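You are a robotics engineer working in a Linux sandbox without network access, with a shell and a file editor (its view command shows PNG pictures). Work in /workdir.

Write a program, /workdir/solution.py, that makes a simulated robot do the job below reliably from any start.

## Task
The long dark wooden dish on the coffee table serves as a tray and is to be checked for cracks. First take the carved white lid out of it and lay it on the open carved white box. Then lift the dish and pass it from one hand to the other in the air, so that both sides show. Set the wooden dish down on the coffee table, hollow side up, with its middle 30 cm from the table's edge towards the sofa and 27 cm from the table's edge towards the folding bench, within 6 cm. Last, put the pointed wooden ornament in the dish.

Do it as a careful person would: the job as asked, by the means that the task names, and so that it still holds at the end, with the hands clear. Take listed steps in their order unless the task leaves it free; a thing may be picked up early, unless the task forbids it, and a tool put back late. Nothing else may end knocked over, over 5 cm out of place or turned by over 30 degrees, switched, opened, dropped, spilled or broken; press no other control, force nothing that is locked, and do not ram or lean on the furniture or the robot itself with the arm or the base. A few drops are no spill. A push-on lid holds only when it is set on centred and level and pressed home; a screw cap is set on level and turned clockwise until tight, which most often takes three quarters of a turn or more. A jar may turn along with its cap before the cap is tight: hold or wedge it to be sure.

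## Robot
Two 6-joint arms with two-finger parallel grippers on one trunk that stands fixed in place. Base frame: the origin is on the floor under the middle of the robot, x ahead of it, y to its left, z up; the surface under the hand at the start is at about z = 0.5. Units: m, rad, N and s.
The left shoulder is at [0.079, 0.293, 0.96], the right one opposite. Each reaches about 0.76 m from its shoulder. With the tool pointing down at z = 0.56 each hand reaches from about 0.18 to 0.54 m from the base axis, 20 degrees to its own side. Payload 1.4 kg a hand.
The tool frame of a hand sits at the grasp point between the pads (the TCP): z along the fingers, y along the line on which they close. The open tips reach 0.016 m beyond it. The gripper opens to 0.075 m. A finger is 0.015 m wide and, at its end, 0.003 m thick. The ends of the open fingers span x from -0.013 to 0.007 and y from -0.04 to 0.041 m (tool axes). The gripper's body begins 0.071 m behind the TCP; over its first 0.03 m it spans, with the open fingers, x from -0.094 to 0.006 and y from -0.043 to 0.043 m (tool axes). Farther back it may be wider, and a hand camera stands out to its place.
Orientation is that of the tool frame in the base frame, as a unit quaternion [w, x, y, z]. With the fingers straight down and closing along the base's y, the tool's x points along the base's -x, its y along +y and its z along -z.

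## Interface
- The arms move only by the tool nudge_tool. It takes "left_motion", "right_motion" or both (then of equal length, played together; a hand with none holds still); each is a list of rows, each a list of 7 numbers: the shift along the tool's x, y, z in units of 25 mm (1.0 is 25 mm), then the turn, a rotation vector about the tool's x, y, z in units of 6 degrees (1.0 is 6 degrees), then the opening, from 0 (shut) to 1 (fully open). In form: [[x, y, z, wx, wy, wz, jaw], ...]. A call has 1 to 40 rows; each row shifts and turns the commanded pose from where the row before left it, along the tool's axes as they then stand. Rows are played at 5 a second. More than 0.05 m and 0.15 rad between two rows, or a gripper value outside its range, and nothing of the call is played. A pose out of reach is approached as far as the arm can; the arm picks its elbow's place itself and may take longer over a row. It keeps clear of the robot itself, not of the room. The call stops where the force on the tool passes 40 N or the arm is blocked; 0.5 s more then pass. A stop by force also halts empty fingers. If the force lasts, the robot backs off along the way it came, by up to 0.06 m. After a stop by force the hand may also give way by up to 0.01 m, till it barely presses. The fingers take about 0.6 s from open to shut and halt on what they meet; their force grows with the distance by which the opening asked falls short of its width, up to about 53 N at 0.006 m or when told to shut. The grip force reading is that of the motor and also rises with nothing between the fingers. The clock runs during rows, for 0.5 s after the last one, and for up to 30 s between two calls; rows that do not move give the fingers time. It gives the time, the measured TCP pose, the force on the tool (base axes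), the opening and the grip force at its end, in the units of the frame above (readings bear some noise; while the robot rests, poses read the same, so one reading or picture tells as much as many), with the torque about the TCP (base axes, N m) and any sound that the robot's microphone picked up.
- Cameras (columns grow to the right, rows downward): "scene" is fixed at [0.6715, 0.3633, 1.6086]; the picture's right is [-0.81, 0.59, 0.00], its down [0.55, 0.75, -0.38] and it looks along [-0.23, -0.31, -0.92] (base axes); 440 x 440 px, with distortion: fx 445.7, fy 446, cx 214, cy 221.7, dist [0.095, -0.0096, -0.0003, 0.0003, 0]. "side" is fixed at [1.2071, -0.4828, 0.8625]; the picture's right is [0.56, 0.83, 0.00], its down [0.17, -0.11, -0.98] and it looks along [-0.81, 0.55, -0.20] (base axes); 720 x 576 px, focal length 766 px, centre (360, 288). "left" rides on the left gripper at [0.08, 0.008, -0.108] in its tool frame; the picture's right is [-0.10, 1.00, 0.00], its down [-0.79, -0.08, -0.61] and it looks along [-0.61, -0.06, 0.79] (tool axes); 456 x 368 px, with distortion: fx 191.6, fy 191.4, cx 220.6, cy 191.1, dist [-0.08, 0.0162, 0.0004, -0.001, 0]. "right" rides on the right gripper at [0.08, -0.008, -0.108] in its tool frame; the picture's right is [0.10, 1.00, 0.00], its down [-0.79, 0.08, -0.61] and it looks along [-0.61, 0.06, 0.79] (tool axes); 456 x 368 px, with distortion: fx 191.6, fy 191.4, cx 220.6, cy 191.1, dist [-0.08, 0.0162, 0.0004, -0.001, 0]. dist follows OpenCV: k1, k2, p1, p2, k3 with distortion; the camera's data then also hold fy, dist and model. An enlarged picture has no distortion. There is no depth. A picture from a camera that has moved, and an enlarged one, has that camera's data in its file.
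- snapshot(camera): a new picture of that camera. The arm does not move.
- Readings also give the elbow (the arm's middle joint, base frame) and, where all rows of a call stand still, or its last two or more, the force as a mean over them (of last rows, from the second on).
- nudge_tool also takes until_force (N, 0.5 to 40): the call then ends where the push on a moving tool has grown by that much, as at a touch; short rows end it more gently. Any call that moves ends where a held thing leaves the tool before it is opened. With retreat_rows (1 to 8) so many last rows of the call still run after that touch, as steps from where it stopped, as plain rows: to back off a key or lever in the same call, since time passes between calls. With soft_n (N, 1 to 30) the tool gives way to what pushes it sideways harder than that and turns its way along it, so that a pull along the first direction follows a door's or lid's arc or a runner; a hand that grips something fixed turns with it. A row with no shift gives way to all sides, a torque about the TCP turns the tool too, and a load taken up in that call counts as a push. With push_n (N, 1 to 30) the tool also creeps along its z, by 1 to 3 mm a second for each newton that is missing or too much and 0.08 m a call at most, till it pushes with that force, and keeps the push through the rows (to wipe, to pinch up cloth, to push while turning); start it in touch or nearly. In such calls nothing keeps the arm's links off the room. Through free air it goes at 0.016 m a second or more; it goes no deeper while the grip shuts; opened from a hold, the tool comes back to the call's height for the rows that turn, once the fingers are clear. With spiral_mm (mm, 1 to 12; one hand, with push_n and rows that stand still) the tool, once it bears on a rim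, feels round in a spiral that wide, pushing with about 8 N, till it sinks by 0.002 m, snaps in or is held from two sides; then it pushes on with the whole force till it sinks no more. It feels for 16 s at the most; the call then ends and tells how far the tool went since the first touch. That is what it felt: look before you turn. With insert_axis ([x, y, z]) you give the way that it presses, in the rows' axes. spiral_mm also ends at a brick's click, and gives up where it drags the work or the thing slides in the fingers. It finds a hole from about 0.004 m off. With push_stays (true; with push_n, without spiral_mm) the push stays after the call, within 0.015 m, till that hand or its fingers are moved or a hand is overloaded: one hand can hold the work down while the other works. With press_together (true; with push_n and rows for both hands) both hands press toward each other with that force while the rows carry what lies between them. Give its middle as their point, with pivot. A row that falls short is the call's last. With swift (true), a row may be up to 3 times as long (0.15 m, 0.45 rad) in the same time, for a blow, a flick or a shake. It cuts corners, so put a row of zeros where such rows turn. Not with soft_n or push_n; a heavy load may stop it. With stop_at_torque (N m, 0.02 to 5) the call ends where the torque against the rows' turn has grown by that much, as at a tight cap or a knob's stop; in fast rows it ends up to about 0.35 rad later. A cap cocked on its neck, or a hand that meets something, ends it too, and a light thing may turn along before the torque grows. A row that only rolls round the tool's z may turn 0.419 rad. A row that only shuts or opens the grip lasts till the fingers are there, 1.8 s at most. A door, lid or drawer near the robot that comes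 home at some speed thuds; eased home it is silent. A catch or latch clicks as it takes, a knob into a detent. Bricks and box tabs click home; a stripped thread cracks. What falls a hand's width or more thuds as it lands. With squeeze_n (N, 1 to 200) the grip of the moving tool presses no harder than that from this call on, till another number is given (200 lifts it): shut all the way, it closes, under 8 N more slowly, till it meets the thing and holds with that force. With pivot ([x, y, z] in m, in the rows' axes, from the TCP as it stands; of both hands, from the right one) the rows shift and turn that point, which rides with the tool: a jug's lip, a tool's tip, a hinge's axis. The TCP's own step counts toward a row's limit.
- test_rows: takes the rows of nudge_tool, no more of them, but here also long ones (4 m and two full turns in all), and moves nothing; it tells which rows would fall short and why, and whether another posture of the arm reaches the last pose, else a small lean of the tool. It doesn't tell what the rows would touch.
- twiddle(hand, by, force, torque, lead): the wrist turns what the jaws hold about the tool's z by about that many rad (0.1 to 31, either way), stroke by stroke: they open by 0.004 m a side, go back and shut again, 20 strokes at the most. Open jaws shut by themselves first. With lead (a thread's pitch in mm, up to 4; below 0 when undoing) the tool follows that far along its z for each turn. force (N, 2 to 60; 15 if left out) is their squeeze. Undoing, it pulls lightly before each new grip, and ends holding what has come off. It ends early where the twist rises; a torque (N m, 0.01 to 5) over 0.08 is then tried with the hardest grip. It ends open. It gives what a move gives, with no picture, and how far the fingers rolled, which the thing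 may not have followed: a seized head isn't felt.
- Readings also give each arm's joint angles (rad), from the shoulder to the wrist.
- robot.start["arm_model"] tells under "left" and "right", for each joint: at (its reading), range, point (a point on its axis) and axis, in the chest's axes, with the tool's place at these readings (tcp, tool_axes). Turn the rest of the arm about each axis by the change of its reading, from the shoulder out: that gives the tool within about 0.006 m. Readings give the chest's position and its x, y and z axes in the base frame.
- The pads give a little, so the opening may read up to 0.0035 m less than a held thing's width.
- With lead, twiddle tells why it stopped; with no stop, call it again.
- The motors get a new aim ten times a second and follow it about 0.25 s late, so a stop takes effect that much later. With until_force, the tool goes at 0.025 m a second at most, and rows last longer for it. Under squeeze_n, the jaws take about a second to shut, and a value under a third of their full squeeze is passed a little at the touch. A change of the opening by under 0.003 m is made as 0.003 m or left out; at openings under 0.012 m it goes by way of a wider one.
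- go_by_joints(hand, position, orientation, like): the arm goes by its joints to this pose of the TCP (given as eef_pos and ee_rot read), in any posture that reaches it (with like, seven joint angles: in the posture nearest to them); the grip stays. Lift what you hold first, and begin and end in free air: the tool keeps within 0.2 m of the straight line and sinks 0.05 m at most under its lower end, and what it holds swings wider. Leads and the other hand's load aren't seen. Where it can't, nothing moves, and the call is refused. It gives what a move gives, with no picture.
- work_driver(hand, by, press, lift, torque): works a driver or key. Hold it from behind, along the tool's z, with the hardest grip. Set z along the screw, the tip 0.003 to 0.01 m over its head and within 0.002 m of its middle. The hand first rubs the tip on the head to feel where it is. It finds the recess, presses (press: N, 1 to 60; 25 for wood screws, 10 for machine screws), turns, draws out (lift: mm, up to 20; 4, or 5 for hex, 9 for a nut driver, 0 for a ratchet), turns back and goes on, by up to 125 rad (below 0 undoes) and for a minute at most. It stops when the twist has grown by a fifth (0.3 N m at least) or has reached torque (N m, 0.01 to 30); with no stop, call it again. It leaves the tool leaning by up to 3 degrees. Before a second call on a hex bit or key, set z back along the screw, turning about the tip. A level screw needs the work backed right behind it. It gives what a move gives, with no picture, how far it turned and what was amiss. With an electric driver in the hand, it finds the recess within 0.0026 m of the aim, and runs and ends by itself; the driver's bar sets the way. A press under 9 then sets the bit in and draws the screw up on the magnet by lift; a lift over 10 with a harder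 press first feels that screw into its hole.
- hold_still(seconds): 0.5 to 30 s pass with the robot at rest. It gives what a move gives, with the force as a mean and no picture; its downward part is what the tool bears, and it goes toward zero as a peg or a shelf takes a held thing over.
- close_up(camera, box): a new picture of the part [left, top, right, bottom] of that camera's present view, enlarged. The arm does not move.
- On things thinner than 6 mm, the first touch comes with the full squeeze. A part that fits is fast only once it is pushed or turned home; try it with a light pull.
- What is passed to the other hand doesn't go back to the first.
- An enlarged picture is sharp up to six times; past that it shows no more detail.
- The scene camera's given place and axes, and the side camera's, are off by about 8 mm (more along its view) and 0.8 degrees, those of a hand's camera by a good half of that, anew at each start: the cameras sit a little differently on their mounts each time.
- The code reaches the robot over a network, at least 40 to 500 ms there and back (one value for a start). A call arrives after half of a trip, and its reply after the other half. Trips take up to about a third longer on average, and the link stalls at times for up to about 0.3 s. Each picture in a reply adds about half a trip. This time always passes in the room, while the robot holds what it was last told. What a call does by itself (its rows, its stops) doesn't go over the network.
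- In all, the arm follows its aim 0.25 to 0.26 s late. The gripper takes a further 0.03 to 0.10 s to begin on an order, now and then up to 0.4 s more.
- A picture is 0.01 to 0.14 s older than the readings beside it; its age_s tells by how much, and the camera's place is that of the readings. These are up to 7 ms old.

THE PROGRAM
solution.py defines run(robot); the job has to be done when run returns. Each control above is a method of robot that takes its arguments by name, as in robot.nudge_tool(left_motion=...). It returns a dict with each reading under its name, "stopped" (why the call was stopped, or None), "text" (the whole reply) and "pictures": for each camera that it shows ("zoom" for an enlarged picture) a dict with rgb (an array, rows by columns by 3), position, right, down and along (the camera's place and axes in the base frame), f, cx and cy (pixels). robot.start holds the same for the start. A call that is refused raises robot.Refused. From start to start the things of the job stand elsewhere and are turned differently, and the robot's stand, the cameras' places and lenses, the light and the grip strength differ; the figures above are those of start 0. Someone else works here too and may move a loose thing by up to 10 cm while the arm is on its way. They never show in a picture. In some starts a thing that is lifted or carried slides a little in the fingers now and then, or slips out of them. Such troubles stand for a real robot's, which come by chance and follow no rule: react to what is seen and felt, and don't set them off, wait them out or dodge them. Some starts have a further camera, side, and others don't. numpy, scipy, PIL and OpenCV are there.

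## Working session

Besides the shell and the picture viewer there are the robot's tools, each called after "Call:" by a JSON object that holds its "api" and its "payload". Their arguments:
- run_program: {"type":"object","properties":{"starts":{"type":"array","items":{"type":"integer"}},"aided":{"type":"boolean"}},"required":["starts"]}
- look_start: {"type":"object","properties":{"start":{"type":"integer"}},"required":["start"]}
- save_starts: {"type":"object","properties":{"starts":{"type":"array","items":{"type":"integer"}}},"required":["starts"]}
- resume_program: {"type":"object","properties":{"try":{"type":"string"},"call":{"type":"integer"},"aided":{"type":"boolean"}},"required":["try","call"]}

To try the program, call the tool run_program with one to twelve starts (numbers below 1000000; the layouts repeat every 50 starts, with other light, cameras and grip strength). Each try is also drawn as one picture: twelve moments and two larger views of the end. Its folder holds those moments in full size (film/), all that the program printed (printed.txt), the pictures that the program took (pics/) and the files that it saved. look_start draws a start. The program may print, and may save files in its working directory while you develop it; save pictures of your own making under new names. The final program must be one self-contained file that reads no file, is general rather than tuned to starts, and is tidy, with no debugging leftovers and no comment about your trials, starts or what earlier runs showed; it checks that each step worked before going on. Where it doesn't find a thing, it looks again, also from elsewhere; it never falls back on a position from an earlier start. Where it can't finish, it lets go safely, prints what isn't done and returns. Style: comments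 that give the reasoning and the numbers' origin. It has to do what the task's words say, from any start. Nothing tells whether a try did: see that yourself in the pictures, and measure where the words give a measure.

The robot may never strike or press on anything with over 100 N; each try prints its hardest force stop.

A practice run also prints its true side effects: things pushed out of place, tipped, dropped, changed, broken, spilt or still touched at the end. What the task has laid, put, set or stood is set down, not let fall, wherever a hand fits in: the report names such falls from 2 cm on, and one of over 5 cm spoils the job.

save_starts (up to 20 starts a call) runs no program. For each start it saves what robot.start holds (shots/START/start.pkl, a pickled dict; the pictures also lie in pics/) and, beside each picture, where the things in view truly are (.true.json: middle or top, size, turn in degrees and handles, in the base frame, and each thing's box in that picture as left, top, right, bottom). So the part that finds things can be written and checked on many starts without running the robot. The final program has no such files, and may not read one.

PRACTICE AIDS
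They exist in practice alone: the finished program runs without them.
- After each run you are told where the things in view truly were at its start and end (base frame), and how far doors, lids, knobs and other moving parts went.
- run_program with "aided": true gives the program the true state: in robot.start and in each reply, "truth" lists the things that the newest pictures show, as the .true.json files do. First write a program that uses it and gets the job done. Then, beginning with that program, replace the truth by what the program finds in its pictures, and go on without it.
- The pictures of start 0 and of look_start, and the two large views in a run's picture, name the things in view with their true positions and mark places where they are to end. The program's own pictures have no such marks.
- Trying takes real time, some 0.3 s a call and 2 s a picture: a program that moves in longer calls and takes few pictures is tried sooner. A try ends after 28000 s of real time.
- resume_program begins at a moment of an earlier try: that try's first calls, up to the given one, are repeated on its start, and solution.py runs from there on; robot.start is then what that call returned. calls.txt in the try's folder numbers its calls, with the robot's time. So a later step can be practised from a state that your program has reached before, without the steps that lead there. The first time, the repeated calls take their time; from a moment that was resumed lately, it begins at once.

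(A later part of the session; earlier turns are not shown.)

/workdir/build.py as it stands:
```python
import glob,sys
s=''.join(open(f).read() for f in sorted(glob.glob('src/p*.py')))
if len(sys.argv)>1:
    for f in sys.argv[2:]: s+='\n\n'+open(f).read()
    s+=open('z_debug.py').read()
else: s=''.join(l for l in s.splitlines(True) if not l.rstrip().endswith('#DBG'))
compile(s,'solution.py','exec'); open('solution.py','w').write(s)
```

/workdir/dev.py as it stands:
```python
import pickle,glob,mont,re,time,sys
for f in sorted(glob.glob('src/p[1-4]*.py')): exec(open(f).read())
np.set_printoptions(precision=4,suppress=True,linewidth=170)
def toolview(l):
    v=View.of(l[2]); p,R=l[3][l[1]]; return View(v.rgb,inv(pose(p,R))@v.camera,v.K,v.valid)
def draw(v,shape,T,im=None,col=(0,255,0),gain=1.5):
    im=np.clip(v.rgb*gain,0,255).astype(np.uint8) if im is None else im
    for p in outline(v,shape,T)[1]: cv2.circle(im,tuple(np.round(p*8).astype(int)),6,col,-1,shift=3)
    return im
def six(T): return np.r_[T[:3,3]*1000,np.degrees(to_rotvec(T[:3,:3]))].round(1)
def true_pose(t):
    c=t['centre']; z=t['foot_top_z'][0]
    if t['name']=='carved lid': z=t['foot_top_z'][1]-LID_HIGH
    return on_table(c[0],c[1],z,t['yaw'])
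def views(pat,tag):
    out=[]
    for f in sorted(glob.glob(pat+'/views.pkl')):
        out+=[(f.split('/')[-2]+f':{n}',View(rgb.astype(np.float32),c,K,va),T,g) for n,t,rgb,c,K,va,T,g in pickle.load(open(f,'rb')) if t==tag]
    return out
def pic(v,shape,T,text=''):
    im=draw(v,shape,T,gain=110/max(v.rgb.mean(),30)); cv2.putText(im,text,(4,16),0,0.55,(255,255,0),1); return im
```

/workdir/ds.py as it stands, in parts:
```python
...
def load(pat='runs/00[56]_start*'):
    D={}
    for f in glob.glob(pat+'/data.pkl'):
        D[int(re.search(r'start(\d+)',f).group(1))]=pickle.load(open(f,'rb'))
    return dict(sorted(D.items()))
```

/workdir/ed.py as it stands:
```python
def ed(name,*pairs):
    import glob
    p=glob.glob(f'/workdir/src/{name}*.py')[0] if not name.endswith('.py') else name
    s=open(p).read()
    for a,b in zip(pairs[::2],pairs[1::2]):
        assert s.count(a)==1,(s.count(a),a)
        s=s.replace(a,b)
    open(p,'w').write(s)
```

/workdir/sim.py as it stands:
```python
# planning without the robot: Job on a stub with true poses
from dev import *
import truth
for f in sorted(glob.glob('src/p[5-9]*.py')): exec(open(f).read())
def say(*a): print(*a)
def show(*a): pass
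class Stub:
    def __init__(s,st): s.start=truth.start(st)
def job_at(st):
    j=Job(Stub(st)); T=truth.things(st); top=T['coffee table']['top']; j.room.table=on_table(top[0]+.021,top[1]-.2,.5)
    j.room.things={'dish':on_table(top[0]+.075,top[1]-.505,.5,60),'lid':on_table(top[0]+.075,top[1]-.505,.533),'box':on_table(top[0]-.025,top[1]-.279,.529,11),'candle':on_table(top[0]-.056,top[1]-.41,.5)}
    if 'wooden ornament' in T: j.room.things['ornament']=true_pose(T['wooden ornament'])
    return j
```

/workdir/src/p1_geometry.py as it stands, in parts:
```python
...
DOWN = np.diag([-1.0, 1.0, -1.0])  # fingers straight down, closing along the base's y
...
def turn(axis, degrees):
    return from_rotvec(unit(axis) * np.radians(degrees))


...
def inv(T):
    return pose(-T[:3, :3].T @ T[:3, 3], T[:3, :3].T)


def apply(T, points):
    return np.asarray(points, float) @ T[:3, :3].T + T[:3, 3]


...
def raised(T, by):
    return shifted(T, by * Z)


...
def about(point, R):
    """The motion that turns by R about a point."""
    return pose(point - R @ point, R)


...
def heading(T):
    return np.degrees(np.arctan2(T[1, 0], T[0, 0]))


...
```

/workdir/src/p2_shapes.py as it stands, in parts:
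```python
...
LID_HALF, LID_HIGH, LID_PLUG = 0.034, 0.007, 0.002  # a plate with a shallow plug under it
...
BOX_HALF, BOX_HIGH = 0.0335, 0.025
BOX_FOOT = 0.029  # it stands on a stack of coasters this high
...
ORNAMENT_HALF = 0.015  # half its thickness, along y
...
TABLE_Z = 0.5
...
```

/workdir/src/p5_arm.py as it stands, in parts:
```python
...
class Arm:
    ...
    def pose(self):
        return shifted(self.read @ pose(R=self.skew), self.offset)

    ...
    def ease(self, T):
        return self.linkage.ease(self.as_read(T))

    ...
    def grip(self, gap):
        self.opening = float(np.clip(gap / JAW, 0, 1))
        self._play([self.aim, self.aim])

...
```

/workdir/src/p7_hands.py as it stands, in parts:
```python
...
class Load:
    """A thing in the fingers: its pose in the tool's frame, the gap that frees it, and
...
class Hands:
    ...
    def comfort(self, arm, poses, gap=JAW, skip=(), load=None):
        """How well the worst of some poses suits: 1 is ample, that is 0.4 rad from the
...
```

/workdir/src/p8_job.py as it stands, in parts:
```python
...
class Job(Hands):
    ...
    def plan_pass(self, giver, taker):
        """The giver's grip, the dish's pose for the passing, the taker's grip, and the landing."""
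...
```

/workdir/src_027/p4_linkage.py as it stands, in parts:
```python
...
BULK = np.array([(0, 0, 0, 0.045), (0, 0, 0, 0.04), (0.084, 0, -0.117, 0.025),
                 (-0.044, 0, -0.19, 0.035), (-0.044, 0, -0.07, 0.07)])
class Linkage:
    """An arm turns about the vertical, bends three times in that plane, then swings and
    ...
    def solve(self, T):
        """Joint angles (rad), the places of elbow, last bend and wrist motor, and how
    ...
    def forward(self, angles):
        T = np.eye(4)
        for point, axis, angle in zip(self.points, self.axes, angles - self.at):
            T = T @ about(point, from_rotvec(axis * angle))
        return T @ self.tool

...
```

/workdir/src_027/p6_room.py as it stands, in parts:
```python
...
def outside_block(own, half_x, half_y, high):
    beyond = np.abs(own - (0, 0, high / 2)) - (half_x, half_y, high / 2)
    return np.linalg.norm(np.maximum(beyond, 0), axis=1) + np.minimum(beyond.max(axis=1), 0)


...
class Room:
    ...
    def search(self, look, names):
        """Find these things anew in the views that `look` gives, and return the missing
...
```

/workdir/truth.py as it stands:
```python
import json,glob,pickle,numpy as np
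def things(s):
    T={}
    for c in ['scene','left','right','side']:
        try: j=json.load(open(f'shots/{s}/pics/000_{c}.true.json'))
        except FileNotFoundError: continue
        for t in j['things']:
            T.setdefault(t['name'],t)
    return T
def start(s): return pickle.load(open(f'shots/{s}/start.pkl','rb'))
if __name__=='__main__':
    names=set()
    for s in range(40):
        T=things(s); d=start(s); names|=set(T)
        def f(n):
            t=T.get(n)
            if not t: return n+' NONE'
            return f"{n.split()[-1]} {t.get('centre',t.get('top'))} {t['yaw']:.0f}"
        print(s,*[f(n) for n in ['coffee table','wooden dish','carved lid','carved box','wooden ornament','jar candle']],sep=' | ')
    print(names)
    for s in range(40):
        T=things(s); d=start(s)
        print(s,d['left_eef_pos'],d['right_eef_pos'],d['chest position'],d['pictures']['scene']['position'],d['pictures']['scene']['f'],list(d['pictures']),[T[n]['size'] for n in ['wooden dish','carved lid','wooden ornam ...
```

```bash
cd /workdir; cat > t32.py <<'E'
import sim
from sim import *
m,ch,out=pickle.load(open('runs/033_start0/tr.pkl','rb'))
L={n:Linkage(m[n],np.array(ch)) for n in m}
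rows=[]
for n,way,t in out:
    k=re.search(r'row (\d+): ([^;)]*)',t)
    if k:
        i=int(k.group(1)); q,pl,sp=L[n].solve(way[i]); rows.append((q[2],n,i,q.round(2),k.group(2)[:50],round(L[n].ease(way[i]),2)))
    else: rows.append((9,n,0,L[n].solve(way[-1])[0].round(2),t[:60],0))
print(out[0][2])
for r in sorted(rows,key=lambda r:r[0])[:90]: print(*r[1:])
print(sum(r[0]==9 for r in rows))
print(L['left'].points, L['left'].lengths)
E
python t32.py
```

```text
left hand would fall short: row 26, 27, 28, 29, 30, 31, 32, 33, 34, 35, 36, 37, 38, 39 (row 26: the arm would meet the robot's body; short by 0.016 m and 0.052 rad; no clear posture reaches the last pose from here)
left 6 [-1.04  1.07  1.74  1.31  1.55 -0.73] the arm would meet the robot's body 0.23
left 11 [-0.92  0.69  1.9   1.36  1.76  0.23] the arm would meet the robot's body 0.18
right 11 [-0.33  1.    1.9   1.26  2.28  0.2 ] the arm would meet the robot's body 0.27
left 12 [-0.61  1.03  1.93  1.26  2.26 -0.7 ] the arm would meet the robot's body 0.27
left 12 [-0.85  1.11  1.93  0.97  1.87  0.26] the arm would meet the robot's body 0.56
left 13 [-0.49  0.93  1.97  1.32  2.24  1.03] the arm would meet the robot's body 0.21
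left 13 [-1.14  1.11  1.97  1.19  2.37  1.36] the arm would meet the robot's body 0.35
right 14 [-0.17  0.78  2.    1.27  1.81  0.71] the arm would meet the robot's body 0.27
left 14 [-0.84  0.76  2.    1.11  1.34  0.34] the arm would meet the robot's body 0.43
left 14 [-0.55  0.95  2.    0.86  0.92 -0.82] the arm would meet the robot's body 0.68
left 15 [-0.84  0.91  2.04  0.51  2.32  0.16] the arm would meet the robot's body 0.78
left 16 [-0.03  0.77  2.08  1.3   2.23 -0.15] the arm would meet the robot's body 0.23
left 16 [-1.    1.51  2.08  1.01  2.57 -0.11] the arm would meet the robot's body 0.52
left 17 [-0.72  0.92  2.12  0.85  1.97  0.42] the arm would meet the robot's body 0.68
left 17 [-0.7   0.76  2.12  1.18  0.88 -1.04] the arm would meet the robot's body 0.36
left 17 [ 0.1   1.74  2.12  0.57  1.67 -0.14] the arm would meet the robot's body 0.32
left 18 [ 0.26  1.55  2.16  1.11  2.87 -0.63] the arm would meet the robot's body 0.11
left 18 [-0.89  1.15  2.16  0.43  0.21  0.04] the arm would meet the robot's body 0.18
right 18 [-0.3   1.18  2.16  0.28  1.95 -0.25] the arm would meet the robot's body 0.88
left 18 [-1.07  1.04  2.16  0.36  2.9   0.38] the arm would meet the robot's body 0.21
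left 19 [0.15 1.61 2.2  1.01 2.69 1.65] the arm would meet the robot's body 0.27
left 19 [-1.05  0.54  2.2   1.02  1.02 -0.67] the arm would meet the robot's body 0.52
left 20 [-0.34  1.69  2.24  0.88  2.84 -1.15] the arm would meet the robot's body 0.26
left 21 [-0.53  0.9   2.28  0.16  1.55 -0.29] the arm would meet the robot's body 0.77
left 22 [ 0.06  0.98  2.32  0.94  2.78 -0.37] the arm would meet the robot's body 0.33
left 22 [-0.09  0.33  2.32  1.3   1.27 -1.1 ] the arm would meet the robot's body 0.23
left 22 [-0.81  0.52  2.32  0.98  1.13 -0.98] the arm would meet the robot's body 0.56
left 22 [-0.66  1.45  2.32  0.33  1.58 -0.5 ] the arm would meet the robot's body 0.6
left 22 [-1.18  0.75  2.32  0.25  2.6   0.01] the arm would meet the robot's body 0.51
right 22 [-0.93  0.93  2.32  0.62  2.06 -1.87] the arm would meet the robot's body 0.19
left 22 [-0.64  1.25  2.32 -0.05  2.33 -0.53] the arm would meet the robot's body 0.73
left 22 [-1.02  1.73  2.32  0.11  2.29  0.11] the arm would meet the robot's body 0.33
left 23 [ 0.14  0.65  2.36  1.17  2.51 -1.06] the arm would meet the robot's body 0.37
left 23 [-0.6   0.23  2.36  1.21  1.87 -0.21] the arm would meet the robot's body 0.33
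left 23 [-0.84  0.01  2.36  0.99  1.84  1.81] the arm would meet the robot's body 0.25
left 23 [-0.69  0.08  2.36  1.35  0.21 -0.51] the arm would meet the robot's body 0.17
left 23 [-0.65  1.34  2.36  0.57  2.53 -1.34] the arm would meet the robot's body 0.57
left 23 [-0.67  1.    2.36  0.08  1.4   0.31] the arm would meet the robot's body 0.69
left 23 [-0.06  1.08  2.36 -0.32  2.87 -0.36] the arm would meet the robot's body 0.24
left 24 [-1.03  1.26  2.4  -1.24  1.58  0.47] the arm would meet the robot's body 0.3
left 24 [-0.17  0.04  2.4   1.3   2.07  1.27] the arm would meet the robot's body 0.23
left 24 [-1.11  1.34  2.4  -0.73  1.1   0.3 ] the arm would meet the robot's body 0.65
left 24 [0.1  0.54 2.4  1.03 2.67 0.5 ] the arm would meet the robot's body 0.44
left 24 [-1.11 -0.11  2.4   1.03  1.1  -0.69] the arm would meet the robot's body 0.5
left 25 [ 0.45  0.48  2.44  1.2   2.52 -0.74] the arm would meet the robot's body 0.34
left 25 [ 0.29 -0.16  2.44  1.26  1.93 -0.06] the arm would meet the robot's body 0.28
right 25 [ 0.07 -0.18  2.44  0.87  1.17 -0.16] the arm would meet the robot's body 0.51
left 25 [ 0.16  1.68  2.44 -1.35  2.54  1.76] the arm would meet the robot's body 0.19
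left 25 [-0.08  0.13  2.44  1.05  1.35 -1.83] the arm would meet the robot's body 0.23
left 25 [-0.46  0.59  2.44  1.23  0.74  1.86] the arm would meet the robot's body 0.2
left 25 [-1.12  0.43  2.44  0.41  1.1   0.37] the arm would meet the robot's body 0.61
right 25 [0.25 1.24 2.44 0.37 2.71 1.06] the arm would meet the robot's body 0.14
right 26 [-1.03  1.12  2.48 -1.25  1.77  0.47] the arm would meet the robot's body 0.29
right 26 [-0.27  0.46  2.48  1.23  1.09  1.08] the arm would meet the robot's body 0.17
left 26 [-1.03  1.12  2.48 -0.99  0.81  1.34] the arm would meet the robot's body 0.55
right 26 [-1.08  0.99  2.48  0.2   1.43 -1.87] the arm would meet the robot's body 0.19
left 26 [ 0.03  1.7   2.48 -1.    2.76 -0.72] the arm would meet the robot's body 0.35
right 26 [ 0.06  0.59  2.48  0.52  1.84 -1.11] the arm would meet the robot's body 0.57
right 26 [-0.32  0.69  2.48  0.27  2.65 -0.75] the arm would meet the robot's body 0.46
right 26 [-0.96  0.65  2.48  0.76  2.89  0.05] the arm would meet the robot's body 0.22
right 26 [-0.39  1.09  2.48  0.05  2.89 -0.93] the arm would meet the robot's body 0.22
left 27 [-1.06  1.08  2.52 -1.27  0.38 -1.6 ] the arm would meet the robot's body 0.27
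right 27 [-1.14  0.25  2.52  0.36  0.56 -0.3 ] the arm would meet the robot's body 0.52
left 27 [-0.87  0.91  2.52  0.21  0.56  0.82] the arm would meet the robot's body 0.52
left 27 [-0.45  0.31  2.52  0.69  1.17 -1.57] the arm would meet the robot's body 0.49
left 27 [-0.31  0.45  2.52  0.61  1.06  0.74] the arm would meet the robot's body 0.53
left 27 [-0.38  0.89  2.52 -0.85  2.89 -0.98] the arm would meet the robot's body 0.22
left 27 [-0.68  0.44  2.52  0.12  1.28 -0.57] the arm would meet the robot's body 0.53
left 27 [ 0.23  1.44  2.52 -0.86  2.67  1.79] the arm would meet the robot's body 0.18
left 27 [-0.89  0.85  2.52  0.12  1.54 -1.12] the arm would meet the robot's body 0.53
left 27 [-0.89  0.55  2.52 -0.22  2.   -0.17] the arm would meet the robot's body 0.53
left 27 [-0.69  0.99  2.52  0.12  1.98 -1.46] the arm would meet the robot's body 0.53
left 27 [-0.21  1.29  2.52  0.09  2.83  1.34] the arm would meet the robot's body 0.27
right 28 [ 0.12  1.38  2.56 -0.87  2.42  0.22] the arm would meet the robot's body 0.38
left 28 [-1.19  1.12  2.56 -0.94  0.63  1.54] the arm would meet the robot's body 0.49
left 28 [-0.77  1.05  2.56 -0.85  0.86 -0.02] the arm would meet the robot's body 0.49
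left 28 [-1.17  1.08  2.56 -0.75  2.78 -1.16] the arm would meet the robot's body 0.33
left 28 [-0.54  0.64  2.56 -0.08  2.36  0.54] the arm would meet the robot's body 0.49
left 29 [-1.05 -0.01  2.6   1.3   2.23 -0.62] the arm would meet the robot's body 0.24
left 29 [-0.51  1.24  2.6  -1.03  1.5  -0.54] the arm would meet the robot's body 0.45
right 29 [-1.17  1.    2.6  -0.77  0.21 -0.48] the arm would meet the robot's body 0.18
right 29 [-0.54  1.17  2.6  -0.57  1.19  0.85] the arm would meet the robot's body 0.25
left 29 [-0.52  0.02  2.6   0.66  1.12 -1.75] the arm would meet the robot's body 0.31
left 29 [-0.65  0.94  2.6   0.12  1.21  0.95] the arm would meet the robot's body 0.43
left 29 [-0.05  0.57  2.6   0.32  0.88 -1.52] the arm would meet the robot's body 0.03
left 29 [-0.27  0.29  2.6   0.42  1.72  1.01] the arm would meet the robot's body 0.25
left 29 [-0.52  0.23  2.6   0.39  2.37  1.76] the arm would meet the robot's body 0.3
left 29 [-0.04  0.55  2.6   0.34  1.55 -1.76] the arm would meet the robot's body 0.3
left 29 [-0.88  0.57  2.6  -0.45  2.56 -0.31] the arm would meet the robot's body 0.45
left 29 [-0.74  0.87  2.6  -0.14  2.78  1.73] the arm would meet the robot's body 0.32
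33
[[0.0601 0.3    0.9192]
 [0.0788 0.2929 0.9601]
 [0.1815 0.2539 1.2002]
 [0.3996 0.1711 1.1043]
 [0.4368 0.157  1.0305]
 [0.4    0.1712 0.995 ]] [0.264  0.2522 0.0739]
```

```bash
cd /workdir; cat > t33.py <<'E'
import sim
from sim import *
from scipy.optimize import minimize
m,ch,out=pickle.load(open('runs/033_start0/tr.pkl','rb'))
L={n:Linkage(m[n],np.array(ch)) for n in m}
def balls(n,T):
    q,pl,sp=L[n].solve(T); P=np.vstack([pl[1:],apply(T,BULK[2:,:3])]); P[:,1]*=1 if n=='left' else -1; return P
bad,good=[],[]
for n,way,t in out:
    k=re.search(r'row (\d+): ([^;)]*)',t); i=int(k.group(1)) if k else 40
    if k and 'body' in k.group(2) and L[n].ease(way[i])>0: bad.append(balls(n,way[i]))
    good+=[balls(n,T) for T in way[8:i]]
bad,good=np.array(bad),np.array(good); print(len(bad),len(good))
def room(P,p):
    c,h=p[:3],p[3:6]; b=np.abs(P-c)-h
    return (np.linalg.norm(np.maximum(b,0),axis=-1)+np.minimum(b.max(-1),0)-BULK[:,3]).min(-1)
def cost(p): return np.mean(np.maximum(room(bad,p),0)**2)*1e4+np.mean(np.minimum(room(good,p),0)**2)*1e5
best=min((minimize(cost,np.r_[.06,.25,z,.06,.1,h],method='Nelder-Mead',options=dict(maxiter=3000)) for z in (.8,.9,.95) for h in (.05,.1)),key=lambda r:r.fun)
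p=best.x; print(best.fun,'lo',p[:3]-p[3:],'hi',p[:3]+p[3:])
print('bad',np.percentile(room(bad,p),[0,25,50,75,90,100]).round(3)); print('good',np.percentile(room(good,p),[0,1,5,25]).round(3))
for P in bad[np.argsort(-room(bad,p))[:8]]: print(room(P,p).round(3),P.round(2).tolist())
E
python t33.py
```

```text
147 4430
1.4276274886805147 lo [-0.2817  0.2489  0.7952] hi [0.1692 0.4257 0.8678]
bad [-0.05  -0.016 -0.01  -0.001  0.005  0.094]
good [-0.044 -0.01   0.006  0.056]
0.094 [[0.25, 0.46, 1.08], [0.24, 0.45, 0.99], [0.13, 0.32, 1.03], [0.2, 0.45, 1.02], [0.26, 0.35, 1.0]]
0.05 [[0.26, 0.29, 1.11], [0.31, 0.28, 1.04], [0.13, 0.29, 0.98], [0.26, 0.3, 1.06], [0.26, 0.25, 0.95]]
0.031 [[0.4, 0.36, 0.94], [0.37, 0.36, 0.86], [0.25, 0.26, 0.93], [0.36, 0.35, 0.91], [0.27, 0.36, 0.84]]
0.024 [[0.39, 0.31, 0.93], [0.35, 0.31, 0.86], [0.24, 0.35, 0.99], [0.35, 0.29, 0.9], [0.26, 0.37, 0.85]]
0.024 [[0.25, 0.24, 1.11], [0.27, 0.24, 1.02], [0.11, 0.31, 1.05], [0.23, 0.24, 1.06], [0.2, 0.29, 0.96]]
0.022 [[0.4, 0.42, 0.88], [0.36, 0.4, 0.8], [0.23, 0.37, 0.92], [0.36, 0.39, 0.85], [0.26, 0.43, 0.8]]
0.021 [[0.26, 0.64, 0.88], [0.24, 0.6, 0.8], [0.1, 0.54, 0.88], [0.24, 0.6, 0.85], [0.19, 0.51, 0.78]]
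0.015 [[0.15, 0.49, 1.11], [0.17, 0.52, 1.03], [0.05, 0.4, 0.97], [0.14, 0.49, 1.05], [0.18, 0.45, 0.95]]
```

```bash
cd /workdir; cat >> t33.py <<'E'
def room2(P,c,r,T=(.172,.42,.88)):
    b=np.maximum(np.abs(P)-T,0); a=(np.linalg.norm(b,axis=-1)-BULK[:,3]).min(-1)
    return np.minimum(a,(np.linalg.norm(P-c,axis=-1)-r-BULK[:,3]).min(-1))
for c,r in (((.07,.297,.96),0),((.07,.297,.96),.06),((.07,.297,.96),.08),((.07,.297,.96),.1)):
  for T in ((.172,.42,.88),(.172,.40,.88),(.172,.45,.88)):
    print(r,T,'bad',np.percentile(room2(bad,c,r,T),[0,25,50,75,90,97,100]).round(3),'good',np.percentile(room2(good,c,r,T),[0,1,5,25]).round(3))
log=pickle.load(open('runs/032_start72/rec.pkl','rb'))
A=Linkage(log[0]['arm_model']['left'],np.array(log[0]['chest position']))
q=np.array([-0.709, 0.466, 2.735, -0.522, 0.375, 0.56]); T=A.forward(q); L['left']=A
for dz in (0,.014,.05,.1): P=balls('left',raised(T,-dz)); print(P.round(3).tolist(),room2(P,(.07,.297,.96),.08))
P=balls('left',pose((0.2, 0.55, 0.88), turn(Z, 60) @ turn(Y, 20) @ DOWN)); print('park',P.round(3).tolist(),room2(P,(.07,.297,.96),.08))
E
python t33.py | tail -17
```

```text
0 (0.172, 0.42, 0.88) bad [-0.07  -0.025 -0.019 -0.008  0.005  0.021  0.071] good [-0.07  -0.056 -0.018  0.044]
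0 (0.172, 0.4, 0.88) bad [-0.07  -0.025 -0.014  0.002  0.019  0.029  0.071] good [-0.07  -0.047 -0.014  0.051]
0 (0.172, 0.45, 0.88) bad [-0.07  -0.038 -0.025 -0.018 -0.008  0.016  0.071] good [-0.07  -0.07  -0.025  0.034]
0.06 (0.172, 0.42, 0.88) bad [-0.07  -0.025 -0.019 -0.009  0.004  0.016  0.028] good [-0.07  -0.056 -0.018  0.038]
0.06 (0.172, 0.4, 0.88) bad [-0.07  -0.025 -0.014  0.001  0.017  0.029  0.044] good [-0.07  -0.047 -0.014  0.045]
0.06 (0.172, 0.45, 0.88) bad [-0.07  -0.038 -0.025 -0.018 -0.01   0.002  0.028] good [-0.07  -0.07  -0.025  0.03 ]
0.08 (0.172, 0.42, 0.88) bad [-0.07  -0.028 -0.021 -0.01  -0.001  0.015  0.028] good [-0.07  -0.056 -0.019  0.034]
0.08 (0.172, 0.4, 0.88) bad [-0.07  -0.025 -0.016 -0.003  0.017  0.029  0.044] good [-0.07  -0.047 -0.016  0.041]
0.08 (0.172, 0.45, 0.88) bad [-0.07  -0.038 -0.025 -0.019 -0.01  -0.005  0.028] good [-0.07  -0.07  -0.025  0.026]
0.1 (0.172, 0.42, 0.88) bad [-0.07  -0.03  -0.024 -0.012 -0.003  0.015  0.028] good [-0.07  -0.056 -0.025  0.03 ]
0.1 (0.172, 0.4, 0.88) bad [-0.07  -0.026 -0.019 -0.006  0.017  0.029  0.044] good [-0.07  -0.047 -0.025  0.036]
0.1 (0.172, 0.45, 0.88) bad [-0.07  -0.041 -0.025 -0.02  -0.012 -0.006  0.028] good [-0.07  -0.07  -0.025  0.022]
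[[0.2, 0.42, 0.948], [0.255, 0.467, 0.902], [0.182, 0.311, 0.874], [0.207, 0.455, 0.889], [0.295, 0.383, 0.85]] -0.01519487810747245
[[0.2, 0.42, 0.934], [0.255, 0.467, 0.888], [0.182, 0.311, 0.86], [0.207, 0.455, 0.875], [0.295, 0.383, 0.836]] -0.01519487810747245
[[0.2, 0.42, 0.898], [0.255, 0.467, 0.852], [0.182, 0.311, 0.824], [0.207, 0.455, 0.839], [0.295, 0.383, 0.8]] -0.01519487810747245
[[0.2, 0.42, 0.848], [0.255, 0.467, 0.802], [0.182, 0.311, 0.774], [0.207, 0.455, 0.789], [0.295, 0.383, 0.75]] -0.01736366644330646
park [[0.262, 0.657, 1.091], [0.27, 0.672, 1.006], [0.181, 0.516, 1.019], [0.253, 0.642, 1.043], [0.233, 0.607, 0.931]] 0.1326048180078081
```

```bash
cd /workdir; python t10.py $(seq 0 39) > /tmp/before.txt 2>&1; cp -r src src_032; python - <<'E'
from ed import ed
ed('p4','''TRUNK = (0.172, 0.2, 0.88)  # the corner of the block that the arms refuse to enter, found with test_rows
''','''# What the arms refuse to enter, as test_rows tells it: a block up to this corner, which
# holds the trunk and its shoulder beam, and a ball round each arm's base.
TRUNK, SHOULDER_RADIUS = (0.172, 0.44, 0.88), 0.08
''','''        beyond = np.maximum(np.abs(np.vstack([places[1:], apply(T, BULK[2:, :3])])) - TRUNK, 0)
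        room = np.min(np.sqrt(np.sum(beyond ** 2, axis=1)) - BULK[:, 3])
''','''        balls = np.vstack([places[1:], apply(T, BULK[2:, :3])])
        room = np.min(np.minimum(np.linalg.norm(np.maximum(np.abs(balls) - TRUNK, 0), axis=1),
                                 np.linalg.norm(balls - self.points[1], axis=1) - SHOULDER_RADIUS) - BULK[:, 3])
''')
E
python t10.py $(seq 0 39) > /tmp/after.txt 2>&1; diff <(sed 's/ [0-9]*s$//' /tmp/before.txt) <(sed 's/ [0-9]*s$//' /tmp/after.txt); tail -5 /tmp/after.txt
```

```text
4c4
< 3 [0.44 0.28] [ 0.14 -0.11]  0.9|lid 15| 0.67| 0.4|meet [ 580 -120 730] 60 x -4 yaw 30 roll 8| 0.61|110| 0.4|l 0.069 t58
---
> 3 [0.44 0.28] [ 0.14 -0.11]  0.9|lid 15| 0.48| 0.44|meet [ 580 -120 730] 40 x -5 yaw 40 roll 8| 0.55|95| 0.45|l 0.069 t58
7,8c7,8
< 6 [0.44 0.33] [ 0.13 -0.2 ]  0.84|lid 18| 0.92| 0.53|meet [ 580 -120 730] 40 x -5 yaw 40 roll 8| 0.56|110| 0.48|l 0.069 t58
< 7 [0.44 0.33] [ 0.16 -0.24]  0.84|lid 18| 0.92| 0.64|meet [ 580 -120 730] 40 x -5 yaw 50 roll 8| 0.6|110| 0.59|l 0.069 t58
---
> 6 [0.44 0.33] [ 0.13 -0.2 ]  0.84|lid 18| 0.92| 0.51|meet [ 580 -120 730] 40 x -5 yaw 50 roll 8| 0.55|95| 0.45|l 0.069 t58
> 7 [0.44 0.33] [ 0.16 -0.24]  0.84|lid 18| 0.92| 0.64|meet [ 580 -120 730] 40 x -5 yaw 50 roll 8| 0.55|95| 0.59|l 0.069 t58
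11,13c11,13
< 10 [0.44 0.28] [ 0.1  -0.13]  0.9|lid 15| 0.67| 0.63|meet [ 580 -120 730] 60 x -4 yaw 20 roll 8| 0.63|110| 1.0|l 0.035 t21
< 11 [0.44 0.28] [ 0.16 -0.25]  0.9|lid 15| 0.67| 0.67|meet [ 580 -120 730] 60 x 5 yaw 140 roll 8| 0.49|110| 1.0|l 0.035 t63
< 12 [0.44 0.28] [ 0.15 -0.18]  0.9|lid 15| 0.67| 0.63|meet [ 580 -120 730] 60 x -4 yaw 20 roll 8| 0.63|110| 1.0|l 0.035 t35
---
> 10 [0.44 0.28] [ 0.1  -0.13]  0.9|lid 15| 0.48| 0.67|meet [ 580 -120 730] 40 x -5 yaw 40 roll 8| 0.55|95| 1.0|l 0.035 t21
> 11 [0.44 0.28] [ 0.16 -0.25]  0.9|lid 15| 0.48| 0.67|meet [ 580 -120 730] 40 x -5 yaw 40 roll 8| 0.55|95| 1.0|l 0.035 t63
> 12 [0.44 0.28] [ 0.15 -0.18]  0.9|lid 15| 0.48| 0.67|meet [ 580 -120 730] 40 x -5 yaw 40 roll 8| 0.55|95| 1.0|l 0.035 t35
15c15
< 14 [0.49 0.33] [ 0.14 -0.12]  0.73|lid 24| 0.91| 0.61|meet [ 580 -120 730] 40 x -5 yaw 50 roll 8| 0.56|110| 1.0|l 0.035 t63
---
> 14 [0.49 0.33] [ 0.14 -0.12]  0.73|lid 24| 0.91| 0.61|meet [ 580 -120 730] 40 x -5 yaw 50 roll 8| 0.55|95| 1.0|l 0.035 t63
19c19
< 18 [0.44 0.28] [ 0.18 -0.16]  0.9|lid 15| 0.67| 0.64|meet [ 580 -120 730] 60 x -4 yaw 20 roll 8| 0.63|110| 0.91|l 0.035 t56
---
> 18 [0.44 0.28] [ 0.18 -0.16]  0.9|lid 15| 0.48| 0.67|meet [ 580 -120 730] 40 x -5 yaw 40 roll 8| 0.55|95| 1.0|l 0.035 t56
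21c21
< 20 [0.44 0.38] [ 0.01 -0.11]  0.68|lid 27| 0.93| 0.37|meet [ 580 -120 730] 50 x -3 yaw 20 roll 3| 0.53|110| 1.0|l 0.035 t0
---
> 20 [0.44 0.38] [ 0.01 -0.11]  0.68|lid 27| 0.93| 0.37|meet [ 580 -120 730] 50 x -3 yaw 20 roll 3| 0.51|110| 1.0|l 0.035 t0
23,24c23,24
< 22 [0.44 0.33] [ 0.16 -0.19]  0.84|lid 18| 0.92| 0.65|meet [ 580 -120 730] 40 x -5 yaw 50 roll 8| 0.6|110| 0.59|l 0.069 t58
< 23 [0.44 0.33] [ 0.1  -0.08]  0.84|lid 18| 0.92| 0.58|meet [ 580 -120 730] 40 x -5 yaw 50 roll 8| 0.59|110| 1.0|l 0.035 t14
---
> 22 [0.44 0.33] [ 0.16 -0.19]  0.84|lid 18| 0.92| 0.65|meet [ 580 -120 730] 40 x -5 yaw 50 roll 8| 0.55|95| 0.59|l 0.069 t58
> 23 [0.44 0.33] [ 0.1  -0.08]  0.84|lid 18| 0.92| 0.58|meet [ 580 -120 730] 40 x -5 yaw 50 roll 8| 0.55|95| 1.0|l 0.035 t14
29c29
< 28 [0.49 0.33] [ 0.05 -0.13]  0.73|lid 24| 0.91| 0.6|meet [ 580 -120 730] 40 x -5 yaw 50 roll 8| 0.56|110| 1.0|l 0.035 t21
---
> 28 [0.49 0.33] [ 0.05 -0.13]  0.73|lid 24| 0.91| 0.6|meet [ 580 -120 730] 40 x -5 yaw 50 roll 8| 0.55|95| 1.0|l 0.035 t21
32c32
< 31 [0.44 0.28] [ 0.06 -0.13]  0.9|lid 15| 0.67| 0.63|meet [ 580 -120 730] 60 x -4 yaw 20 roll 8| 0.63|110| 1.0|l 0.035 t7
---
> 31 [0.44 0.28] [ 0.06 -0.13]  0.9|lid 15| 0.48| 0.67|meet [ 580 -120 730] 40 x -5 yaw 40 roll 8| 0.55|95| 1.0|l 0.035 t7
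34c34
< 33 [0.49 0.33] [ 0.18 -0.21]  0.73|lid 24| 0.91| 0.41|meet [ 580 -120 730] 40 x -5 yaw 50 roll 8| 0.56|110| 0.4|l 0.069 t62
---
> 33 [0.49 0.33] [ 0.18 -0.21]  0.73|lid 24| 0.91| 0.41|meet [ 580 -120 730] 40 x -5 yaw 50 roll 8| 0.55|95| 0.4|l 0.069 t62
36,38c36,38
< 35 [0.44 0.28] [ 0.18 -0.17]  0.9|lid 15| 0.67| 0.63|meet [ 580 -120 730] 60 x -4 yaw 20 roll 8| 0.63|110| 1.0|l 0.035 t49
< 36 [0.44 0.23] [ 0.15 -0.17]  0.9|lid 15| 0.66| 0.57|meet [ 580 -120 730] 50 x -5 yaw 40 roll 8| 0.5|110| 0.59|l 0.069 t58
< 37 [0.44 0.28] [ 0.1  -0.18]  0.9|lid 15| 0.67| 0.64|meet [ 580 -120 730] 60 x -4 yaw 20 roll 8| 0.63|110| 1.0|l 0.035 t28
---
> 35 [0.44 0.28] [ 0.18 -0.17]  0.9|lid 15| 0.48| 0.67|meet [ 580 -120 730] 40 x -5 yaw 40 roll 8| 0.55|95| 1.0|l 0.035 t49
> 36 [0.44 0.23] [ 0.15 -0.17]  0.9|lid 15| 0.66| 0.57|meet [ 580 -120 730] 50 x -5 yaw 40 roll 8| 0.48|110| 0.59|l 0.069 t58
> 37 [0.44 0.28] [ 0.1  -0.18]  0.9|lid 15| 0.49| 0.67|meet [ 580 -120 730] 40 x -5 yaw 40 roll 8| 0.55|95| 1.0|l 0.035 t28
35 [0.44 0.28] [ 0.18 -0.17]  0.9|lid 15| 0.48| 0.67|meet [ 580 -120 730] 40 x -5 yaw 40 roll 8| 0.55|95| 1.0|l 0.035 t49 14s
36 [0.44 0.23] [ 0.15 -0.17]  0.9|lid 15| 0.66| 0.57|meet [ 580 -120 730] 50 x -5 yaw 40 roll 8| 0.48|110| 0.59|l 0.069 t58 7s
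37 [0.44 0.28] [ 0.1  -0.18]  0.9|lid 15| 0.49| 0.67|meet [ 580 -120 730] 40 x -5 yaw 40 roll 8| 0.55|95| 1.0|l 0.035 t28 8s
38 [0.49 0.33] [ 0.13 -0.18]  0.73|lid 24| 0.91| 0.57|meet [ 580 -120 730] 40 x -5 yaw 40 roll 8| 0.55|95| 0.59|l 0.069 t58 5s
39 [0.44 0.33] [ 0.12 -0.24]  0.84|lid 18| 0.92| 0.67|meet [ 580 -120 730] 40 x -5 yaw 40 roll 8| 0.56|110| 1.0|l 0.035 t35 12s
```

```bash
cd /workdir; python - <<'E'
from ed import ed
ed('p4','''# What the arms refuse to enter, as test_rows tells it: a block up to this corner, which
# holds the trunk and its shoulder beam, and a ball round each arm's base.
TRUNK, SHOULDER_RADIUS = (0.172, 0.44, 0.88), 0.08
''','''# What the arms refuse to enter, as test_rows tells it: the trunk and the beam across it
# (half depth, half width, lowest and highest z), and a ball round each arm's shoulder.
BODY, SHOULDER_RADIUS = ((0.172, 0.2, 0.0, 0.88), (0.172, 0.43, 0.79, 0.88)), 0.08
''','''        room = np.min(np.minimum(np.linalg.norm(np.maximum(np.abs(balls) - TRUNK, 0), axis=1),
                                 np.linalg.norm(balls - self.points[1], axis=1) - SHOULDER_RADIUS) - BULK[:, 3])
''','''        room = np.min([np.linalg.norm(balls - self.points[1], axis=1) - SHOULDER_RADIUS,
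                       *(outside_block(balls, *part) for part in BODY)] - BULK[:, 3])
''')
ed('p6','''def outside_block(own, half_x, half_y, high):
    beyond = np.abs(own - (0, 0, high / 2)) - (half_x, half_y, high / 2)
    return np.linalg.norm(np.maximum(beyond, 0), axis=1) + np.minimum(beyond.max(axis=1), 0)


''','','outside_block(own, 0.056, 0.037, 0.02)','outside_block(own, 0.056, 0.037, 0, 0.02)',
'outside_block(own + BOX_FOOT * Z, 0.053, 0.053, 0.047)','outside_block(own, 0.053, 0.053, -BOX_FOOT, 0.018)',
'outside_block(own, BOX_HALF, BOX_HALF, BOX_HIGH + LID_HIGH)','outside_block(own, BOX_HALF, BOX_HALF, 0, BOX_HIGH + LID_HIGH)',
'outside_block(own, 0.036, ORNAMENT_HALF, 0.142)','outside_block(own, 0.036, ORNAMENT_HALF, 0, 0.142)')
ed('p1','''def on_table(''','''def outside_block(points, half_x, half_y, low, high):
    """How far points are from a block about the z axis; below 0 they are inside."""
    beyond = np.abs(points - (low + high) / 2 * Z) - (half_x, half_y, (high - low) / 2)
    return np.linalg.norm(np.maximum(beyond, 0), axis=1) + np.minimum(beyond.max(axis=1), 0)


def on_table(''')
E
python t10.py $(seq 0 39) > /tmp/after.txt 2>&1; diff <(sed 's/ [0-9]*s$//' /tmp/before.txt) <(sed 's/ [0-9]*s$//' /tmp/after.txt) | grep '^>' ; tail -3 /tmp/after.txt
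```

```text
> 6 [0.44 0.33] [ 0.13 -0.2 ]  0.84|lid 18| 0.92| 0.51|meet [ 580 -120 730] 40 x -5 yaw 50 roll 8| 0.55|95| 0.45|l 0.069 t58
> 7 [0.44 0.33] [ 0.16 -0.24]  0.84|lid 18| 0.92| 0.64|meet [ 580 -120 730] 40 x -5 yaw 50 roll 8| 0.55|95| 0.59|l 0.069 t58
> 14 [0.49 0.33] [ 0.14 -0.12]  0.73|lid 24| 0.91| 0.61|meet [ 580 -120 730] 40 x -5 yaw 50 roll 8| 0.55|95| 1.0|l 0.035 t63
> 20 [0.44 0.38] [ 0.01 -0.11]  0.68|lid 27| 0.93| 0.37|meet [ 580 -120 730] 50 x -3 yaw 20 roll 3| 0.51|110| 1.0|l 0.035 t0
> 22 [0.44 0.33] [ 0.16 -0.19]  0.84|lid 18| 0.92| 0.65|meet [ 580 -120 730] 40 x -5 yaw 50 roll 8| 0.55|95| 0.59|l 0.069 t58
> 23 [0.44 0.33] [ 0.1  -0.08]  0.84|lid 18| 0.92| 0.58|meet [ 580 -120 730] 40 x -5 yaw 50 roll 8| 0.55|95| 1.0|l 0.035 t14
> 28 [0.49 0.33] [ 0.05 -0.13]  0.73|lid 24| 0.91| 0.6|meet [ 580 -120 730] 40 x -5 yaw 50 roll 8| 0.55|95| 1.0|l 0.035 t21
> 33 [0.49 0.33] [ 0.18 -0.21]  0.73|lid 24| 0.91| 0.41|meet [ 580 -120 730] 40 x -5 yaw 50 roll 8| 0.55|95| 0.4|l 0.069 t62
37 [0.44 0.28] [ 0.1  -0.18]  0.9|lid 15| 0.67| 0.64|meet [ 580 -120 730] 60 x -4 yaw 20 roll 8| 0.63|110| 1.0|l 0.035 t28 8s
38 [0.49 0.33] [ 0.13 -0.18]  0.73|lid 24| 0.91| 0.57|meet [ 580 -120 730] 40 x -5 yaw 40 roll 8| 0.55|95| 0.59|l 0.069 t58 5s
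39 [0.44 0.33] [ 0.12 -0.24]  0.84|lid 18| 0.92| 0.67|meet [ 580 -120 730] 40 x -5 yaw 40 roll 8| 0.56|110| 1.0|l 0.035 t35 10s
```

```bash
cd /workdir; grep -l "left the tool\|slipped" runs/*/dbg.txt; for f in $(grep -l "left the tool\|slipped" runs/*/dbg.txt); do echo == $f; grep -B6 -A1 "left the tool\|slipped" $f | grep -v "settle\|plan score" | head -12; done 2>/dev/null | cut -c1-150 | head -120
```

```text
runs/013_start0/dbg.txt
runs/019_start3/dbg.txt
runs/027_start30/dbg.txt
runs/028_start19/dbg.txt
runs/028_start65/dbg.txt
== runs/013_start0/dbg.txt
[16] right sees [ 0.2 -0.   0.5] [-1.1  3.   1.1] 0.93 200
[16]    offset [ -0.2 -10.5  -6. ] skew [ 2.6  2.7 -3.7]
[19] at grasp [-3.2  0.1  0.7 -0.1 -0.4  0.1]
[20] gap 0.0672 53.1
[22] right sees [-0.2  1.9 -0.4] [-3.1  0.6 -0.8] 0.92 174
[22] right travel 0.053 0.13 0.08
[23] STOPPED stopped in row 6 (right hand): the held thing left the tool; the commanded pose is now the measured one
[23] Traceback (most recent call last):
--
    ~~~~~~~~^^^
  File "solution.py", line 735, in move
    self._play(aims)
== runs/019_start3/dbg.txt
[175]    offset [  9.1 -18.1   5.4] skew [ 5.1 -9.6 -2.9]
[177] at lid [-4.3  1.6 -4.   0.1 -0.   0. ]
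[178] gap 0.0673 52.0
[180] right holds [ 7.4  0.4  3.2  0.8 -0.4 -0.5] 0.91 181 0.0673
[180] right travel True 0.13 0.08
[181] STOPPED stopped in row 9 (right hand): the held thing left the tool; the commanded pose is now the measured one
[181] TEXT ['heard: thud']
[181] SETBACK the right arm was stopped: stopped in row 9 (right hand): the held thing left the tool; the commanded pose is now the measured one
== runs/027_start30/dbg.txt
[103] left sees ornament [-3.9 -2.8 -2.9] [ 19.5 -20.9   2.4] 0.53 120
[103]    offset [ -9.9 -10.2  -2. ] skew [1.9 1.  2.7]
[105] left sees ornament [ 0.   0.2 -0.3] [-2.2  5.9  1. ] 0.85 93
[105]    offset [ -8.  -16.3  -3.2] skew [1.7 0.8 2.4]
[108] gap 0.0629 56.4
[109] STOPPED stopped in row 5 (left hand): the held thing left the tool; the commanded pose is now the measured one
[109] SETBACK the left arm was stopped: stopped in row 5 (left hand): the held thing left the tool; the commanded pose is now the measured one
== runs/028_start19/dbg.txt
[18] at lid [-2.9  0.7 -0.6 -0.1 -0.5  0.2]
[19] gap 0.0671 56.7
[21] right holds [ 3.   0.3  0.7 -0.3  0.6 -0.4] 0.90 176 0.0671
[21] right travel True 0.13 0.08
[22] STOPPED stopped in row 6 (right hand): the held thing left the tool; the commanded pose is now the measured one
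[22] SETBACK the right arm was stopped: stopped in row 6 (right hand): the held thing left the tool; the commanded pose is now the measured one
== runs/028_start65/dbg.txt
[22] at lid [-5.7  2.  -1.4 -0.3 -1.  -0. ]
[23] gap 0.0672 52.4
[24] STOPPED stopped in row 9 (right hand): the held thing left the tool; the commanded pose is now the measured one
[24] SETBACK the right arm was stopped: stopped in row 9 (right hand): the held thing left the tool; the commanded pose is now the measured one
```

```bash
cd /workdir; python - <<'E'
from ed import ed
ed('p8','product((0, 0.05, 0.1), (0.2, 0.24, 0.28), range(-40, 61, 20), (110, 95, 75))','product((-0.04, 0, 0.05), (0.2, 0.24, 0.28), range(-40, 61, 20), (110, 95, 75))',
'(1 - back - high - abs(yaw) / 500)','(1 - abs(back) - high - abs(yaw) / 500)')
E
python t10.py 0 2 3 6 7 8 14 20 22 25 28 33 36 39 | cut -c1-150; python build.py dev
```

```text
0 [0.49 0.38] [ 0.19 -0.22]  0.45|lid 36| 0.91| 0.59|meet [ 580 -120 730] 40 x -5 yaw 50 roll 8| 0.55|95| 0.9|l 0.035 t63 17s
2 [0.44 0.38] [ 0.12 -0.2 ]  0.68|lid 27| 0.93| 0.68|meet [ 580 -120 730] 40 x -5 yaw 50 roll 8| 0.55|95| 1.0|l 0.035 t21 20s
3 [0.44 0.28] [ 0.14 -0.11]  0.9|lid 15| 0.67| 0.4|meet [ 580 -120 730] 60 x -4 yaw 30 roll 8| 0.61|110| 0.4|l 0.069 t58 13s
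6 [0.44 0.33] [ 0.13 -0.2 ]  0.84|lid 18| 0.92| 0.51|meet [ 580 -120 730] 40 x -5 yaw 50 roll 8| 0.55|95| 0.45|l 0.069 t58 15s
7 [0.44 0.33] [ 0.16 -0.24]  0.84|lid 18| 0.92| 0.64|meet [ 580 -120 730] 40 x -5 yaw 50 roll 8| 0.55|95| 0.59|l 0.069 t58 15s
8 [0.49 0.38] [ 0.12 -0.1 ]  0.45|lid 36| 0.91| 0.59|meet [ 580 -120 730] 40 x -5 yaw 50 roll 8| 0.55|95| 1.0|l 0.035 t42 13s
14 [0.49 0.33] [ 0.14 -0.12]  0.73|lid 24| 0.91| 0.61|meet [ 580 -120 730] 40 x -5 yaw 50 roll 8| 0.55|95| 1.0|l 0.035 t63 13s
20 [0.44 0.38] [ 0.01 -0.11]  0.68|lid 27| 0.93| 0.37|meet [ 580 -120 730] 50 x -3 yaw 20 roll 3| 0.57|110| 1.0|l 0.035 t0 6s
22 [0.44 0.33] [ 0.16 -0.19]  0.84|lid 18| 0.92| 0.65|meet [ 580 -120 730] 40 x -5 yaw 50 roll 8| 0.55|95| 0.59|l 0.069 t58 15s
25 [0.49 0.28] [ 0.19 -0.21]  0.8|lid 21| 0.66| 0.11|meet [ 580 -120 730] 60 x -4 yaw 30 roll 8| 0.57|110| 0.12|l 0.069 t66 13s
28 [0.49 0.33] [ 0.05 -0.13]  0.73|lid 24| 0.91| 0.6|meet [ 580 -120 730] 40 x -5 yaw 50 roll 8| 0.55|95| 1.0|l 0.035 t21 13s
33 [0.49 0.33] [ 0.18 -0.21]  0.73|lid 24| 0.91| 0.41|meet [ 580 -120 730] 40 x -5 yaw 50 roll 8| 0.55|95| 0.4|l 0.069 t62 13s
36 [0.44 0.23] [ 0.15 -0.17]  0.9|lid 15| 0.66| 0.57|meet [ 580 -120 730] 50 x -5 yaw 40 roll 8| 0.45|95| 0.59|l 0.069 t58 8s
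39 [0.44 0.33] [ 0.12 -0.24]  0.84|lid 18| 0.92| 0.67|meet [ 580 -120 730] 40 x -5 yaw 40 roll 8| 0.56|110| 1.0|l 0.035 t35 12s
```

```bash
cd /workdir; cat > t34.py <<'E'
import sim
from sim import *
sim.say=lambda *a:None
for st in (0,6,36,25):
    j=job_at(st); arm=j.left
    first,meeting,second,place=j.plan_pass(j.right,j.left)
    j.room.things.pop('dish'); arm.load=Load('dish',inv(second)); grip=second; sense=np.sign(grip[1,3]); out=[]
    for back,dy,high,yaw,angle in product((-.08,-.04,0,.05),(.05,-.05,-.15),(.2,.24,.28),range(-40,61,20),(125,110)):
        level = on_table(place[0, 3] - back, place[1, 3] +dy, TABLE_Z + high, heading(place) + yaw)
        tools = [level @ about(grip[:3, 3], turn(X, sense * a)) @ grip for a in np.linspace(0, angle, 5)]
        out.append((round(j.comfort(arm, tools, arm.gap, load=arm.load),2),angle,back,dy,high,yaw,[round(arm.ease(T),2) for T in tools]))
    print(st,place[:2,3].round(2),round(heading(place)))
    for a in (125,110):
        for o in sorted([o for o in out if o[1]==a])[::-1][:4]: print('  ',*o[:6],np.array(o[6]))
E
python t34.py
```

```text
0 [0.49 0.38] 50
   0.39 125 0.05 -0.15 0.2 -40 [0.3  0.8  0.97 0.73 0.18]
   0.22 125 0.05 -0.15 0.24 -40 [0.3  0.8  0.86 0.63 0.11]
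   0.2 125 0.05 -0.05 0.2 -20 [0.27 0.8  1.02 0.71 0.1 ]
   0.03 125 0.05 -0.05 0.24 -20 [0.27 0.8  0.91 0.61 0.04]
   0.74 110 0.05 -0.15 0.28 -40 [0.3  0.74 0.76 0.62 0.31]
   0.74 110 0.05 -0.15 0.24 -40 [0.3  0.74 0.88 0.73 0.41]
   0.74 110 0.05 -0.15 0.2 -40 [0.3  0.74 0.99 0.84 0.5 ]
   0.66 110 0.05 -0.05 0.24 -20 [0.27 0.74 0.95 0.74 0.36]
6 [0.44 0.33] 50
   0.85 125 0.05 0.05 0.2 -20 [0.34 0.56 0.83 0.9  0.45]
   0.7 125 0.05 0.05 0.24 -20 [0.29 0.56 0.83 0.79 0.37]
   0.58 125 0.05 -0.05 0.2 -40 [0.24 0.82 0.95 0.95 0.53]
   0.51 125 0.05 0.05 0.28 -20 [0.22 0.57 0.81 0.66 0.28]
   0.85 110 0.05 0.05 0.2 -20 [0.34 0.54 0.76 0.99 0.71]
   0.83 110 0.05 -0.15 0.2 -20 [0.34 0.52 0.76 0.92 0.34]
   0.78 110 0 0.05 0.24 -20 [0.32 0.74 0.85 0.73 0.43]
   0.78 110 0 0.05 0.2 -20 [0.32 0.74 0.96 0.84 0.52]
36 [0.44 0.23] 40
   0.05 125 0.05 0.05 0.2 -20 [0.1  0.69 0.76 0.55 0.05]
   -0.11 125 0.05 0.05 0.24 -20 [ 0.06  0.6   0.66  0.45 -0.01]
   -0.25 125 0.05 -0.05 0.2 -40 [-0.06  0.57  0.67  0.48 -0.03]
   -0.31 125 0.05 0.05 0.28 -20 [ 0.    0.5   0.54  0.34 -0.09]
   0.56 110 0.05 0.05 0.2 0 [0.28 0.58 0.93 0.7  0.24]
   0.37 110 0.05 0.05 0.2 20 [0.17 0.41 0.83 0.79 0.23]
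   0.35 110 0.05 0.05 0.24 0 [0.28 0.58 0.9  0.59 0.16]
   0.34 110 0.05 -0.05 0.2 -20 [0.29 0.72 0.93 0.62 0.16]
25 [0.49 0.28] 30
   0.71 125 0.05 0.05 0.28 -20 [0.29 0.77 1.03 1.03 0.61]
   0.71 125 0.05 0.05 0.24 -20 [0.29 0.77 1.14 1.15 0.61]
   0.71 125 0.05 0.05 0.2 -20 [0.29 0.77 1.12 1.14 0.61]
   0.66 125 0.05 0.05 0.28 0 [0.28 0.83 1.03 0.84 0.33]
   0.99 110 0.05 -0.15 0.24 -20 [0.4  0.85 1.04 0.97 0.46]
   0.99 110 0.05 -0.15 0.2 -20 [0.4  0.85 1.02 1.08 0.55]
   0.9 110 0.05 -0.05 0.24 0 [0.36 0.66 0.84 1.01 0.46]
   0.9 110 0.05 -0.15 0.28 -20 [0.4  0.85 1.07 0.84 0.36]
```

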